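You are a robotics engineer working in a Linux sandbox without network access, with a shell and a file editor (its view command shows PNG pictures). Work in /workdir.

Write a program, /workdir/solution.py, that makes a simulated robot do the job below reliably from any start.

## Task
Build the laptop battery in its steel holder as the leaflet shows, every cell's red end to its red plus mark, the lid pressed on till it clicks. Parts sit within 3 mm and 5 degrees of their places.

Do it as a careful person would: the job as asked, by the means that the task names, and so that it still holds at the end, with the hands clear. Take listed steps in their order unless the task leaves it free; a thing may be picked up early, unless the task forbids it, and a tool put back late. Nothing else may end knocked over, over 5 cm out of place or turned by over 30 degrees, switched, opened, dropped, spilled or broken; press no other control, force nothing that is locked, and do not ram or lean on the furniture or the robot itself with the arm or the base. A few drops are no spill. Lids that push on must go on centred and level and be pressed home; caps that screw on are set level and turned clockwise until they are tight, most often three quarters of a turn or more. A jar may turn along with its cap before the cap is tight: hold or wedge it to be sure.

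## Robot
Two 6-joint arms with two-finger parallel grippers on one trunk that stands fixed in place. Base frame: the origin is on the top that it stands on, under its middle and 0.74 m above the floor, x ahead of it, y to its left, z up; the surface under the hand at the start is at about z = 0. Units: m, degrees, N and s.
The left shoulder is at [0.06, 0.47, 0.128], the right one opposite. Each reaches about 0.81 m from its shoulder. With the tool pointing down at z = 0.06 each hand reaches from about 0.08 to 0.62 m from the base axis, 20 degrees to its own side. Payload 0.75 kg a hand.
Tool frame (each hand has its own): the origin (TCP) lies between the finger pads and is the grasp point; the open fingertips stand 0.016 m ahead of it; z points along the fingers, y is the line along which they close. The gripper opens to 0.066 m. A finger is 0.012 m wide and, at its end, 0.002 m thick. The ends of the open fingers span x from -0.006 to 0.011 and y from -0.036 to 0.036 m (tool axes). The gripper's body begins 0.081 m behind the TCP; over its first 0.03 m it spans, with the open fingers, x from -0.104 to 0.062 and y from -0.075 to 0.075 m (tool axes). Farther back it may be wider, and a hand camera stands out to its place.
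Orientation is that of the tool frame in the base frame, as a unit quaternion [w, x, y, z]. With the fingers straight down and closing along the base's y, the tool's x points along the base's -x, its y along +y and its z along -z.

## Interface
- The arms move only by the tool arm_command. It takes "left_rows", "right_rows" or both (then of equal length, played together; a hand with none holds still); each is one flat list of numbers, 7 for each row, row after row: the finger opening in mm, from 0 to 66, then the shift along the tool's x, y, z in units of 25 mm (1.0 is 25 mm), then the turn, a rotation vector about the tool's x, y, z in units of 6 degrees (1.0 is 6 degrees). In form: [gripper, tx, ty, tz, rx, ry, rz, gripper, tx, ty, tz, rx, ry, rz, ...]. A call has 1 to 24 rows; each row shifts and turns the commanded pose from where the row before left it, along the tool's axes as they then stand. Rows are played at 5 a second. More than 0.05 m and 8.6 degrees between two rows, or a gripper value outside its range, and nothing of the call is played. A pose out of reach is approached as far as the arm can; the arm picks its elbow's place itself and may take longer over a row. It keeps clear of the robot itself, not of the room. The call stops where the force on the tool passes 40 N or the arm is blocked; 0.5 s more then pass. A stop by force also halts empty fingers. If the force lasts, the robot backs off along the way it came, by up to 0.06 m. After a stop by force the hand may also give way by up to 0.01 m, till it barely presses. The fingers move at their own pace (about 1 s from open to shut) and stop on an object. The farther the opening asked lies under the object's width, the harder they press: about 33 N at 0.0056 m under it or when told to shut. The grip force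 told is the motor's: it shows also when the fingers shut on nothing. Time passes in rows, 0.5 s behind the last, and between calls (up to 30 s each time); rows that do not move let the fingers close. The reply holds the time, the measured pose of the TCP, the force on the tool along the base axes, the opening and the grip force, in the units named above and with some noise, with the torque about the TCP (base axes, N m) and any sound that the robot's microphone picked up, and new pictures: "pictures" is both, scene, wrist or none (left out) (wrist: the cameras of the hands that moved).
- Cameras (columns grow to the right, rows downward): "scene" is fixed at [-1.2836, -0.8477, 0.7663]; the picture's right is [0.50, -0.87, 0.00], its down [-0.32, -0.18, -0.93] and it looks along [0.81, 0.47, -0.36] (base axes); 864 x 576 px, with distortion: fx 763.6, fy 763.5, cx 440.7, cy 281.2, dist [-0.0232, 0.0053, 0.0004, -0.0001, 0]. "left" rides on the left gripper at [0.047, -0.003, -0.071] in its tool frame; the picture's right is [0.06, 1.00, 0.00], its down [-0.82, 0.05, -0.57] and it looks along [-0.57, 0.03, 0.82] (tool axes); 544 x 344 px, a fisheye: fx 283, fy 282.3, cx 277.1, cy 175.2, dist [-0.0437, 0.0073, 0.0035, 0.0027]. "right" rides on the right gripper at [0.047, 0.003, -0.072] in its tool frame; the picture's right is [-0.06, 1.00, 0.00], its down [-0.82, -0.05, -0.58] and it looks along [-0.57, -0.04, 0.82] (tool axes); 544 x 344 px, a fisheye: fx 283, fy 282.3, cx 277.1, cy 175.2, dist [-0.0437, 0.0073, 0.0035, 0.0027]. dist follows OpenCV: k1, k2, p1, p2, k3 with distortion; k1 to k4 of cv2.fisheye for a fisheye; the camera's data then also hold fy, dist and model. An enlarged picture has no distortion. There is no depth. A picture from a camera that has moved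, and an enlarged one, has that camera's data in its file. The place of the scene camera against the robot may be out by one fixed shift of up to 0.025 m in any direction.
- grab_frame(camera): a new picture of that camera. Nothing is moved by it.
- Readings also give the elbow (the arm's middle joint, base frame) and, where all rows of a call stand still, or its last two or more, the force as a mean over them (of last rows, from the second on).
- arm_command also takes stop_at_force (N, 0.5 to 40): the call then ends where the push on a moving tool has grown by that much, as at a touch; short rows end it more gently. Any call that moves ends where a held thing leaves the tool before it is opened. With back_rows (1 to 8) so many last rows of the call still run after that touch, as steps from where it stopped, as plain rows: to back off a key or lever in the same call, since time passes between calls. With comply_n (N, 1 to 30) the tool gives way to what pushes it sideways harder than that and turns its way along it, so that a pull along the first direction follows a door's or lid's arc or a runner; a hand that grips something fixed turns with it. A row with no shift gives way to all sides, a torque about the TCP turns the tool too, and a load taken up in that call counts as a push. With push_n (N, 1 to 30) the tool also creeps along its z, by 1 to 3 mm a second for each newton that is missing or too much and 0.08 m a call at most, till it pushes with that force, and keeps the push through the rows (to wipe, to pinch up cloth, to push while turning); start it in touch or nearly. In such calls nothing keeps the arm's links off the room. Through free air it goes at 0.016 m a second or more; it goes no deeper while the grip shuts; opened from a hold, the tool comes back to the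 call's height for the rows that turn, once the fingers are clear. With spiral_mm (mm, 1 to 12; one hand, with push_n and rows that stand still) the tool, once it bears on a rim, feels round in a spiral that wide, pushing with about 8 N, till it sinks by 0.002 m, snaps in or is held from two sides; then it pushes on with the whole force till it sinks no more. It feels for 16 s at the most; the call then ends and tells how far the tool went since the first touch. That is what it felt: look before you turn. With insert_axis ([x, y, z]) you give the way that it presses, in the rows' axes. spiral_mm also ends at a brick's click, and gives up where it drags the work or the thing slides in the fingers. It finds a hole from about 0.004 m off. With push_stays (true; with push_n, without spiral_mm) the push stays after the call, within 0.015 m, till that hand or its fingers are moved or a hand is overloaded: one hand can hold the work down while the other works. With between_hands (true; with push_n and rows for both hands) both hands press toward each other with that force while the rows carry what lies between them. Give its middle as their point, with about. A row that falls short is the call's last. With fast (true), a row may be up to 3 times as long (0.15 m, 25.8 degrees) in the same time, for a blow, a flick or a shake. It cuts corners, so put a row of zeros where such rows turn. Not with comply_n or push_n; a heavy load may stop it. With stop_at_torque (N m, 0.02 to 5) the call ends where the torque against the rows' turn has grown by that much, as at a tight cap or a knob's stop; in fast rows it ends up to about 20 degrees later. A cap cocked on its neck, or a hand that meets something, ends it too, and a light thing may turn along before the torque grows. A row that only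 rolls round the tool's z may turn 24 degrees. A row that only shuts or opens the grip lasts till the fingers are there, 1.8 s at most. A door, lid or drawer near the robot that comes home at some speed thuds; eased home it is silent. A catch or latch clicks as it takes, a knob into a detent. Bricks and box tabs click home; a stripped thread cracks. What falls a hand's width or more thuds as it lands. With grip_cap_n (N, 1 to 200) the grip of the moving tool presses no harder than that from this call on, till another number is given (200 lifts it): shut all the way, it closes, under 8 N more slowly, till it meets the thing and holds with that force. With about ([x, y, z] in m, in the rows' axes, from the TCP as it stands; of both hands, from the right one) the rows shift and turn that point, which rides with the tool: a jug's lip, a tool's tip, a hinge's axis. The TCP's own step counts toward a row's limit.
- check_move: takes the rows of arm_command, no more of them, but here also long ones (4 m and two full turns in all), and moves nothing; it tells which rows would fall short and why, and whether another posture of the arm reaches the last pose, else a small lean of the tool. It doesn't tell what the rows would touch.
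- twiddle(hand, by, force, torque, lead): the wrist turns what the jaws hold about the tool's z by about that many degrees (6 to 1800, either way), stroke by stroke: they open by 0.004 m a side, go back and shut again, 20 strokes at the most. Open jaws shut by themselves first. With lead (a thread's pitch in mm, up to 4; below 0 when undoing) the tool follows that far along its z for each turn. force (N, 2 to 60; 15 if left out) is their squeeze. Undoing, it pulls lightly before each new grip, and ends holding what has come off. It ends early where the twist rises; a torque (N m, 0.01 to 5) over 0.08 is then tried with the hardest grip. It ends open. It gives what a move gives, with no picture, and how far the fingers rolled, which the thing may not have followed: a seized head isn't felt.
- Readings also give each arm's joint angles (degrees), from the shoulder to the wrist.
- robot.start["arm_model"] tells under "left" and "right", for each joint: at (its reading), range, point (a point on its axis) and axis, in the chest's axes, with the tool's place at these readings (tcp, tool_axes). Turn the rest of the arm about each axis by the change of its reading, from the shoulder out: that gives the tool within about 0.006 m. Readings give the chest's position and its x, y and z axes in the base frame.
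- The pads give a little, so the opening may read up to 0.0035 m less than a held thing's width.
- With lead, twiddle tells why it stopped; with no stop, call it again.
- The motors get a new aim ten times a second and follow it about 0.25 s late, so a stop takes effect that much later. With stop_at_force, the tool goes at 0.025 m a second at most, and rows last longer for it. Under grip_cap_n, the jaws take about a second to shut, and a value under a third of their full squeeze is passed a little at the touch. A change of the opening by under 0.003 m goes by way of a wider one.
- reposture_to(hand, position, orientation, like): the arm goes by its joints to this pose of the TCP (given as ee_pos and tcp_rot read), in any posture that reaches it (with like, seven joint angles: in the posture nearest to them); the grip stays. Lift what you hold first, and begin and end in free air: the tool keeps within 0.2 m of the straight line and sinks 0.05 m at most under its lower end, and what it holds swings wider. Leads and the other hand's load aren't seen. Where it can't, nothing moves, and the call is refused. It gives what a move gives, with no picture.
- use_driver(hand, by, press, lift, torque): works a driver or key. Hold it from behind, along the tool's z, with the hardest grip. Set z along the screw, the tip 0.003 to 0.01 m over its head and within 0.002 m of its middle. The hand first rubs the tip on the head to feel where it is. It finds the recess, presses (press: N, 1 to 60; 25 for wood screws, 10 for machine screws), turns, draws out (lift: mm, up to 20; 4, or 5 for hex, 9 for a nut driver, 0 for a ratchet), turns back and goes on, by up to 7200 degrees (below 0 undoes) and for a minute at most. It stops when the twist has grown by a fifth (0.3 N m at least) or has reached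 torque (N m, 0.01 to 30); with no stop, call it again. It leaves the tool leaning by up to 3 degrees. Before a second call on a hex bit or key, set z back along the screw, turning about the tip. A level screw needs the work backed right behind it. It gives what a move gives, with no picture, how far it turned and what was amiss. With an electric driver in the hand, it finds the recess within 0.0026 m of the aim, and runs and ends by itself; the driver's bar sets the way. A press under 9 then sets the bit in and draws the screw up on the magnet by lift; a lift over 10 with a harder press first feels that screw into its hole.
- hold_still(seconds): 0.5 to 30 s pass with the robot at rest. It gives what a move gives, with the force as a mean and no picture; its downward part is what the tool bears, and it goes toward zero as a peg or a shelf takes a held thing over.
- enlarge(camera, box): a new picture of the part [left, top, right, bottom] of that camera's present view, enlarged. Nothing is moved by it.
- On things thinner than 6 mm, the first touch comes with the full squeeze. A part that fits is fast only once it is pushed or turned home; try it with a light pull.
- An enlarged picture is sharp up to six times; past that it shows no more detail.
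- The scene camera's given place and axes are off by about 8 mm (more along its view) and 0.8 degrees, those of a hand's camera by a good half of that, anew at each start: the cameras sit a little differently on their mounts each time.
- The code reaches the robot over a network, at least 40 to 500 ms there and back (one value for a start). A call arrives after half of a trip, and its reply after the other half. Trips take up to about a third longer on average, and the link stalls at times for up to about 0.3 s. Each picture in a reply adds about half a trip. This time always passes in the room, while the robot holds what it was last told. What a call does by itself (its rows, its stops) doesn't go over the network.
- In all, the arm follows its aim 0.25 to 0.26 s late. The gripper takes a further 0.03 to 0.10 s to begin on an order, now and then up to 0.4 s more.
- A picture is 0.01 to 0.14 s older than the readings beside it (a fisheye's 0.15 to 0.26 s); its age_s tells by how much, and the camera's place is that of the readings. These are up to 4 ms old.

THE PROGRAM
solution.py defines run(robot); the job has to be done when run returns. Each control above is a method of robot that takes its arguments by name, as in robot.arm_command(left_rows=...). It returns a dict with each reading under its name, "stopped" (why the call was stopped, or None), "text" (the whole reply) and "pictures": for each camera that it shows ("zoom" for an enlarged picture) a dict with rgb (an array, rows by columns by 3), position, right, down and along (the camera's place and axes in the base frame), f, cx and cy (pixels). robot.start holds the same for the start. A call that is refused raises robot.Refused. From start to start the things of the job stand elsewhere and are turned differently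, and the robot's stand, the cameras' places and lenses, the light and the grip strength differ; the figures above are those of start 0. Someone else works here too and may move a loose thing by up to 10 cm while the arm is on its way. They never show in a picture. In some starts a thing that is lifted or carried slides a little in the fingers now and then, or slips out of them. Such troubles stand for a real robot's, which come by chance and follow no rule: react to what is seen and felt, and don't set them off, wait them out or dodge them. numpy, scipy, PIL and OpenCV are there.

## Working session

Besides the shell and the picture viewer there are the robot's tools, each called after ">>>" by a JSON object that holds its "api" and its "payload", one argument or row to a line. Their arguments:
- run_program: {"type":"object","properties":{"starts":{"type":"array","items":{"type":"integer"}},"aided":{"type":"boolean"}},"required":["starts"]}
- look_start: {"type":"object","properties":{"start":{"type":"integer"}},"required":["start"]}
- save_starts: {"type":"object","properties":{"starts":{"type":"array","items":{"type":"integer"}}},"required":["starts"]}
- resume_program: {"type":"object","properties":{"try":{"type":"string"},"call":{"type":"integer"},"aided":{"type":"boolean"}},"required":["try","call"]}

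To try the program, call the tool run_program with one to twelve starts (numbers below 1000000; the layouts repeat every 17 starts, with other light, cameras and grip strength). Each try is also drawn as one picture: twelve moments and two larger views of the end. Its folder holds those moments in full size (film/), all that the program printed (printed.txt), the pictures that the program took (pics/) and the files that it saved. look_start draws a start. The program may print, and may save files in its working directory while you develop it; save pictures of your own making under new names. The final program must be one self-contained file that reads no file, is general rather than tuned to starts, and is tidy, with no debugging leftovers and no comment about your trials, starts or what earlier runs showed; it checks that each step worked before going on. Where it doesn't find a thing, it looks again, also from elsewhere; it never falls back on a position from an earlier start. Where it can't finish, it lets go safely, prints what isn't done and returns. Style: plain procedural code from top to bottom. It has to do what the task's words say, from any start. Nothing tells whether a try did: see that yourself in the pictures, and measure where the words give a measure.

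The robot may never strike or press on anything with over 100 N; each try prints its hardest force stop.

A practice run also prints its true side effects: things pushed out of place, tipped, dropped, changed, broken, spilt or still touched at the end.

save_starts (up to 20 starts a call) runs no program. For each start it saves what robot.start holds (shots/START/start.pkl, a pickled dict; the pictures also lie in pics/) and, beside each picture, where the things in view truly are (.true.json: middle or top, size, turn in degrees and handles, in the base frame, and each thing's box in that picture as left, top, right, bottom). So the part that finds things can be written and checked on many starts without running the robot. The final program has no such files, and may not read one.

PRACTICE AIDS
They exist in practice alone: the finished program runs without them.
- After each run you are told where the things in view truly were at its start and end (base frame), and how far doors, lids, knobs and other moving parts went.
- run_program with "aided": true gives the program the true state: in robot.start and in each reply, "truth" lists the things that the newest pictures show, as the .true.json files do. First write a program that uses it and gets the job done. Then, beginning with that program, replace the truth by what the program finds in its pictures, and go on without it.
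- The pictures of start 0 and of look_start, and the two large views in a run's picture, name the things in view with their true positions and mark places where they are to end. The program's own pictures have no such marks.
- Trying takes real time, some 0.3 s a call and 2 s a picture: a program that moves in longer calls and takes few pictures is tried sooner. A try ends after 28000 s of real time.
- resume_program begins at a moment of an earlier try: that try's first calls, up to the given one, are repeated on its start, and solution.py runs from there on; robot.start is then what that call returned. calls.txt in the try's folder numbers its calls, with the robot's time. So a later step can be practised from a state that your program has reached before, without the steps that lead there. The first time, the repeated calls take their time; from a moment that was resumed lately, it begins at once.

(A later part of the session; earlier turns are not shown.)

```bash
cd /workdir/src; grep -v "^[0-9]* measure\|TEXT None" ../runs/049_start103/dev.txt | awk '$1>=165 && $1<=830' | cut -c1-170
```

```text
165 PRINT plate 1 seated [-0.   0.4  0.3  0.2 -1.1  0.1] 0.4 | (-1,0,z23,t0)
165 PRINT plate 1 lean 0.1 | (-1,0,z23,t0)
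165 == pick plate 2 left roll 0 d=325 t= 286.2
189 glide 18 steps h=-0.4 [-0.3 -0.8 -0.4 -0.8 -0.9 -0. ] [-0.7 -0.3  1.3]
191 opening (0,) 2.7 32.8
218 glide 20 steps h=-0.6 [-0.3  0.1 -0.6 -0.6 -0.4 -0.2] [-0.4  0.6  4.4]
220 opening (30,) 29.3 0.0
225 PRINT plate 2 seated [ 0.1  0.5 -0.6  0.2  2.6  0.2] -0.4 | (2,2,z23,t8)
225 PRINT plate 2 lean 2.0 | (2,2,z23,t8)
228 PRINT plate 2 lean 1.6 | (2,2,z23,t8)
244 glide 15 steps h=0.5 [-0.3 -0.9  0.5  0.1 -0.4 -0.1] [-0.3 -0.5  0.8]
255 PRINT plate 2 lean 1.2 | (1,2,z22,t5)
257 PRINT plate 2 lean -0.4 | (-0,1,z22,t0)
262 PRINT plate 2 lean -0.2 | (1,2,z23,t0)
262 == pick board left roll 0 d=242 t= 419.7
283 glide 16 steps h=0.3 [-0.9  0.7  0.3 -0.7 -0.5 -0.1] [-0.7 -1.   1. ]
285 opening (0,) 5.1000000000000005 32.9
314 glide 22 steps h=-0.8 [ 1.4  0.1 -0.8  1.2 -0.5 -0.1] [-0.1 -1.6  4.8]
316 opening (8.9,) 8.6 0.0
320 slide 4 steps [-0.1  0.9  1.8] [-1.3  2.8 -0.6]
321 opening (22,) 22.2 0.0
325 PRINT board seated [-0.9  0.4  2.1 -1.  -0.1 -0. ] 2.3 | (1,2,z22,t4)
325 PRINT plate 2 lean 0.1 | (-0,0,z23,t0)
327 == pick cell 1 right roll 0.0 d=259 t= 122.1
346 glide 14 steps h=0.3 [ 0.3  0.6  0.3 -0.4 -0.5 -0.2] [ 0.5 -0.6  1. ]
348 opening (0,) 17.2 33.0
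373 glide 18 steps h=6.3 [ 0.9 -0.2  6.3 -1.1  0.9  0. ] [-1.6 -5.6  9.6]
375 PRINT cell 1 held [ 0.6 -0.1  6.3 -1.1  1.1 -0.1] | (0,0,z29,t3)
377 opening (21.5,) 21.8 0.1
381 PRINT cell 1 seated [-0.   0.2  0.8 -0.   0.8  0.1] 1.3 | (0,1,z23,t0)
381 PRINT plate 2 lean 0.1 | (1,2,z23,t0)
382 == pick cell 2 right roll -0.0 d=234 t= 583.1
403 glide 15 steps h=-0.4 [ 0.2  0.4 -0.4  0.1 -0.3  0.2] [0.5 0.2 0. ]
405 opening (0,) 17.2 33.0
430 glide 18 steps h=5.8 [ 0.8 -0.4  5.8 -0.8 -0.4  0.1] [-0.6 -2.9  7.9]
432 PRINT cell 2 held [ 0.4 -0.4  6.  -0.8 -0.1 -0. ] | (1,0,z28,t1)
434 opening (21.5,) 21.8 0.0
438 PRINT cell 2 seated [-0.  -0.9  4.5  0.  -3.7 -1.6] 6.5 | (1,-1,z26,t11)
439 == pick cell 2 right roll -0.0 d=441 t= 658.7
460 glide 16 steps h=-0.3 [-0.4 -0.7 -0.3  0.2 -0.3  0.1] [ 0.  -4.1  2.4]
462 opening (0,) 17.9 3.3
463 opening (0,) 17.2 33.4
483 glide 14 steps h=11.8 [ 0.7 -0.  11.8 -0.5 -1.7  0. ] [ 0.1 -2.   6.4]
485 PRINT cell 2 held [ 0.7  0.  11.9 -0.5 -1.7  0. ] | (1,-1,z34,t10)
508 glide 18 steps h=11.2 [ 0.8 -0.4 11.2 -0.2 -2.1 -0.2] [-0.8 -2.   5.6]
510 PRINT cell 2 held [-0.4 -0.3 11.4 -0.3 -2.  -0.1] | (-0,-1,z34,t10)
534 glide 19 steps h=11.3 [ 0.4  0.4 11.4  0.1 -2.7  0.1] [ 0.6 -2.1  8.2]
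536 PRINT cell 2 held [-0.9  0.5 11.5  0.1 -2.6  0.2] | (-0,0,z34,t11)
538 opening (21.5,) 21.8 0.1
542 PRINT cell 2 seated [-0.   0.3  5.9 -0.  -8.8 -0. ] 10.8 | (-0,0,z29,t12)
543 == pick cell 2 right roll -0.0 d=441 t= 781.4
567 glide 19 steps h=0.9 [-0.3 -0.5  0.9  0.3 -2.  -0.2] [ 0.9 -2.5  5.7]
569 opening (0,) 17.9 3.9
570 opening (0,) 17.2 32.7
591 glide 15 steps h=10.0 [ 0.9  1.3 10.   0.  -0.6  0.1] [-1.3 -4.6  6.8]
593 PRINT cell 2 held [ 0.5  1.4 10.2  0.  -0.8  0.2] | (1,1,z32,t3)
595 opening (21.5,) 21.8 0.1
599 PRINT cell 2 seated [ 0.   1.   5.2 -0.  -3.3  2.4] 7.0 | (1,2,z26,t5)
600 == pick cell 2 right roll -0.0 d=441 t= 849.9
624 glide 19 steps h=1.8 [ 0.5 -1.9  1.8 -0.1 -1.3 -0.5] [ 0.8 -2.1  7.5]
626 opening (0,) 17.5 5.3
627 opening (0,) 17.2 32.9
652 glide 19 steps h=4.8 [ 0.1  1.3  4.8 -0.8 -1.   0.3] [-1.3 -2.5  6.8]
654 PRINT cell 2 held [ 0.   1.4  5.1 -0.8 -1.   0.3] | (-0,1,z27,t4)
656 opening (21.5,) 21.8 0.1
660 PRINT cell 2 seated [-0.   1.1  2.5 -0.  -5.   2.4] 5.3 | (-1,1,z26,t8)
660 PRINT Trouble: cell 2 does not sit in its seat | 
671 match ('black',) [(0.76, -65, -445, -168), (0.6, 67, -425, -174), (0.45, 185, -42, -102), (0.45, 172, 147, -90)] 0.6s
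671 match ('green', 'red') [(0.98, 205, -372, 165), (0.96, 107, -345, 162), (0.96, 120, -295, 165), (0.95, 220, -325, -15), (0.92, 195, 32, 78), (0.91, 177, -40, 81), (0.
672 == pick cell 2 right roll -0.0 d=440 t= 942.6
696 glide 19 steps h=0.7 [ 1.1 -1.7  0.7  0.8 -1.2 -0.5] [1.2 1.  7.5]
698 opening (0,) 17.9 3.7
699 opening (0,) 17.2 33.3
725 glide 20 steps h=5.1 [-0.   1.4  5.1 -0.4 -2.1  0.2] [-2.1 -2.3  6.4]
727 PRINT cell 2 held [ 0.1  1.4  5.2 -0.4 -2.4  0.3] | (-0,1,z27,t3)
729 opening (21.5,) 21.8 0.0
733 PRINT cell 2 seated [-0.   1.1  2.6 -0.  -5.7  2.7] 5.7 | (-1,1,z26,t6)
734 == pick cell 2 right roll -0.0 d=440 t= 1019.4
756 glide 17 steps h=2.2 [ 0.8 -1.1  2.2  0.1 -3.2  0.2] [ 0.9 -0.9  4.9]
758 opening (0,) 17.9 3.9
759 opening (0,) 17.2 33.4
786 glide 21 steps h=3.7 [ 1.6  1.3  3.6 -0.8 -1.2  0.3] [-1.5 -2.2  7. ]
788 PRINT cell 2 held [ 1.1  1.3  4.  -0.8 -3.1  0.9] | (1,1,z26,t4)
790 opening (21.5,) 21.8 0.3
794 PRINT cell 2 seated [-0.   1.   2.5 -0.  -5.   2.5] 5.3 | (-1,1,z26,t7)
795 == pick cell 2 right roll -0.0 d=440 t= 1092.9
813 glide 13 steps h=8.5 [-0.5  0.4  8.5 -0.1 -2.5 -0. ] [ 0.3 -2.   6.1]
815 opening (0,) 12.5 5.4
816 TEXT stopped in row 3 (right hand): the held thing left the tool; the commanded pose is now the measured one stopped in row 3 (right hand): the held thing left the to
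816 PRINT Trouble: stopped in row 3 (right hand): the held thing left the tool; the commanded pose is now the measured one | 
828 match ('black',) [(0.77, -65, -447, -168), (0.61, 67, -427, -174), (0.45, 185, -42, -102), (0.45, 172, 147, -90)] 0.7s
828 match ('green', 'red') [(0.98, 205, -372, 165), (0.96, 107, -345, 162), (0.96, 120, -295, 165), (0.95, 220, -325, -15), (0.91, 195, 32, 78), (0.89, 177, -40, 81), (0.
829 == pick cell 2 right roll -0.0 d=440 t= 1141.6
```

```bash
cd /workdir/src; cat v.py raw.py sm.py ed.py
```

```text
import os; os.environ['OMP_NUM_THREADS']=os.environ['OPENBLAS_NUM_THREADS']='1'
from main import *
import main, pickle, sys, glob
np.set_printoptions(precision=2,suppress=True,linewidth=200)
def rundir(run):
    a,b=run.split(':'); return f'/workdir/runs/{int(a):03d}_start{b}'
def load(run):
    out=[]
    with open(rundir(run)+'/log.pkl','rb') as f:
        while True:
            try: out.append(pickle.load(f))
            except (EOFError,pickle.UnpicklingError): break
    files=sorted((os.path.basename(f) for f in glob.glob(rundir(run)+'/pics/*.png')),key=lambda f:int(f.split('_')[0]))
    mine=[p['file'] for t,k,r in calls(out)[1:] for p in r.get('pictures',{}).values()]
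    FILES[run]={}
    for cam in ('left','right','zoom','scene'):
        m=[f for f in mine if cam in f]; g=[f for f in files if cam in f]
        FILES[run].update(zip(m,g[len(g)-len(m):]))
    return out
FILES={}
def calls(L): return [l for l in L if l[0] not in('measure','match','arm','glide','note')]
def fill(run,view):
    for p in view['pictures']: p['rgb']=cv2.imread(rundir(run)+'/pics/'+FILES[run][p['file']])[...,::-1].copy()
    return view
def sheet(ims,cols,out='m1.png',scale=1):
    w=max(i.shape[1] for i in ims); rows=[]
    for k in range(0,len(ims),cols):
        g=ims[k:k+cols]; W=np.zeros((max(i.shape[0] for i in g),w*cols,3),np.uint8)
        for j,i in enumerate(g): W[:i.shape[0],j*w:j*w+i.shape[1]]=i
        rows.append(W)
    W=np.vstack(rows)
    if scale!=1: W=cv2.resize(W,None,fx=scale,fy=scale,interpolation=cv2.INTER_AREA if scale<1 else cv2.INTER_CUBIC)
    cv2.imwrite('/workdir/pics/'+out,W[...,::-1])
def bright(rgb,label):
    im=np.ascontiguousarray((255*(rgb/255)**.65).astype(np.uint8)); cv2.putText(im,label,(3,14),0,.5,(255,255,0),1,cv2.LINE_AA); return im
def overlay(im,p,view,things,names):
    lens=inv(view['camera']); others=view['others']+[(lens@things[n],SHAPES[kind(n)]) for n in things if n not in names]
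    b=outline(p,lens,[(things[n],SHAPES[kind(n)]) for n in names],others)
    if len(b['points'])<2: return
    find_edges(b,4); ok=(b['clear']>.2)&(norm(b['edges']-b['pixels'],axis=1)<1.6)
    for q,o in zip(b['pixels'],ok): cv2.circle(im,tuple(np.round(q*16).astype(int)),12,(0,255,0) if o else (255,0,255),-1,cv2.LINE_AA,4)
def images(run,ns,L=None):
    L=L or load(run); ims=[]
    for n in ns:
        for f in sorted(f for f in FILES[run] if f.startswith(f'{n:03d}_')):
            im=bright(cv2.imread(rundir(run)+'/pics/'+FILES[run][f])[...,::-1],f'{run} {n}'); done=set()
            for t,k,r in L[::-1]:
                if t=='measure':
                    for p in k['view']['pictures']:
                        if p['file']==os.path.basename(f) and not set(k['names'])<=done:
                            if not done: things=k['after']
                            fill(run,k['view']); overlay(im,p,k['view'],things,[m for m in k['names'] if m not in done and m in things]); done|=set(k['names'])
            ims.append(im)
    return ims
if __name__=='__main__':
    ims=[]
    for a in sys.argv[1:]:
        if ':' in a: run=a; L=load(run)
        elif '-' in a: ims+=images(run,range(int(a.split('-')[0]),int(a.split('-')[1])+1),L)
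        else: ims+=images(run,[int(a)],L)
    ims.sort(key=lambda i:i.shape[0]); sheet(ims,min(3,len(ims)))
from v import *
ims=[]
for a in sys.argv[1:]:
    if ':' in a: run=a; L=load(run)
    else:
        for f in sorted(f for f in FILES[run] if f.startswith(f'{int(a.rstrip("z")):03d}_') and (not a.endswith('z') or 'zoom' in f)):
            ims.append(bright(cv2.imread(rundir(run)+'/pics/'+FILES[run][f])[...,::-1],f'{run} {a}'))
ims.sort(key=lambda i:i.shape[0]); sheet(ims,min(3,len(ims)))
import sys,glob,re
for d in sorted(glob.glob('/workdir/runs/%03d_*'%int(sys.argv[1])),key=lambda d:int(d.split('start')[1])):
    L=open(d+'/dev.txt').read().split('\n'); out=[]; last=None; part=''; picks={}
    for l in L:
        m=re.match(r'(\d+) == pick (.*) (left|right)',l)
        if m: part=m[2]; picks[part]=picks.get(part,0)+1
        m=re.match(r'(\d+) PRINT (trouble|Trouble:|Stopped|The \w+ hand) (.*) \|',l)
        if m:
            if m[3]==last: out[-1]+='*'
            else: out.append('%s[%s]%s'%(m[1],part,m[3][:38]))
            last=m[3]
        if 'Traceback' in l: out.append('CRASH')
    def tl(tag):
        x=[l for l in L if re.match(r'\d+ '+tag,l)]
        return ''.join(re.findall(r'(?:pl|bo)\([^)]*,t(\d+)\)',x[-1]) and [t+',' for t in re.findall(r'(?:pl|bo)\([^)]*,t(\d+)\)',x[-1])]) if x else '-'
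    ok=any('lid has clicked' in l for l in L)
    print(d.split('start')[1],'DONE' if ok else 'FAIL','tilts',tl('upright'),tl('before press'),tl('END'),'repicks',{k:v for k,v in picks.items() if v>1},'|','; '.join(out))
import re
def sub(f,a,b):
    s=open(f).read(); assert s.count(a)==1,(f,a,s.count(a)); open(f,'w').write(s.replace(a,b))
def fn(f,name,b):
    s=open(f).read(); m=re.search(r'^def %s\(.*?(?=^def |^# ---|^[A-Z]+ = |\Z)'%name,s,re.S|re.M); open(f,'w').write(s[:m.start()]+(b.strip('\n')+'\n\n\n' if b else '')+s[m.end():])
```

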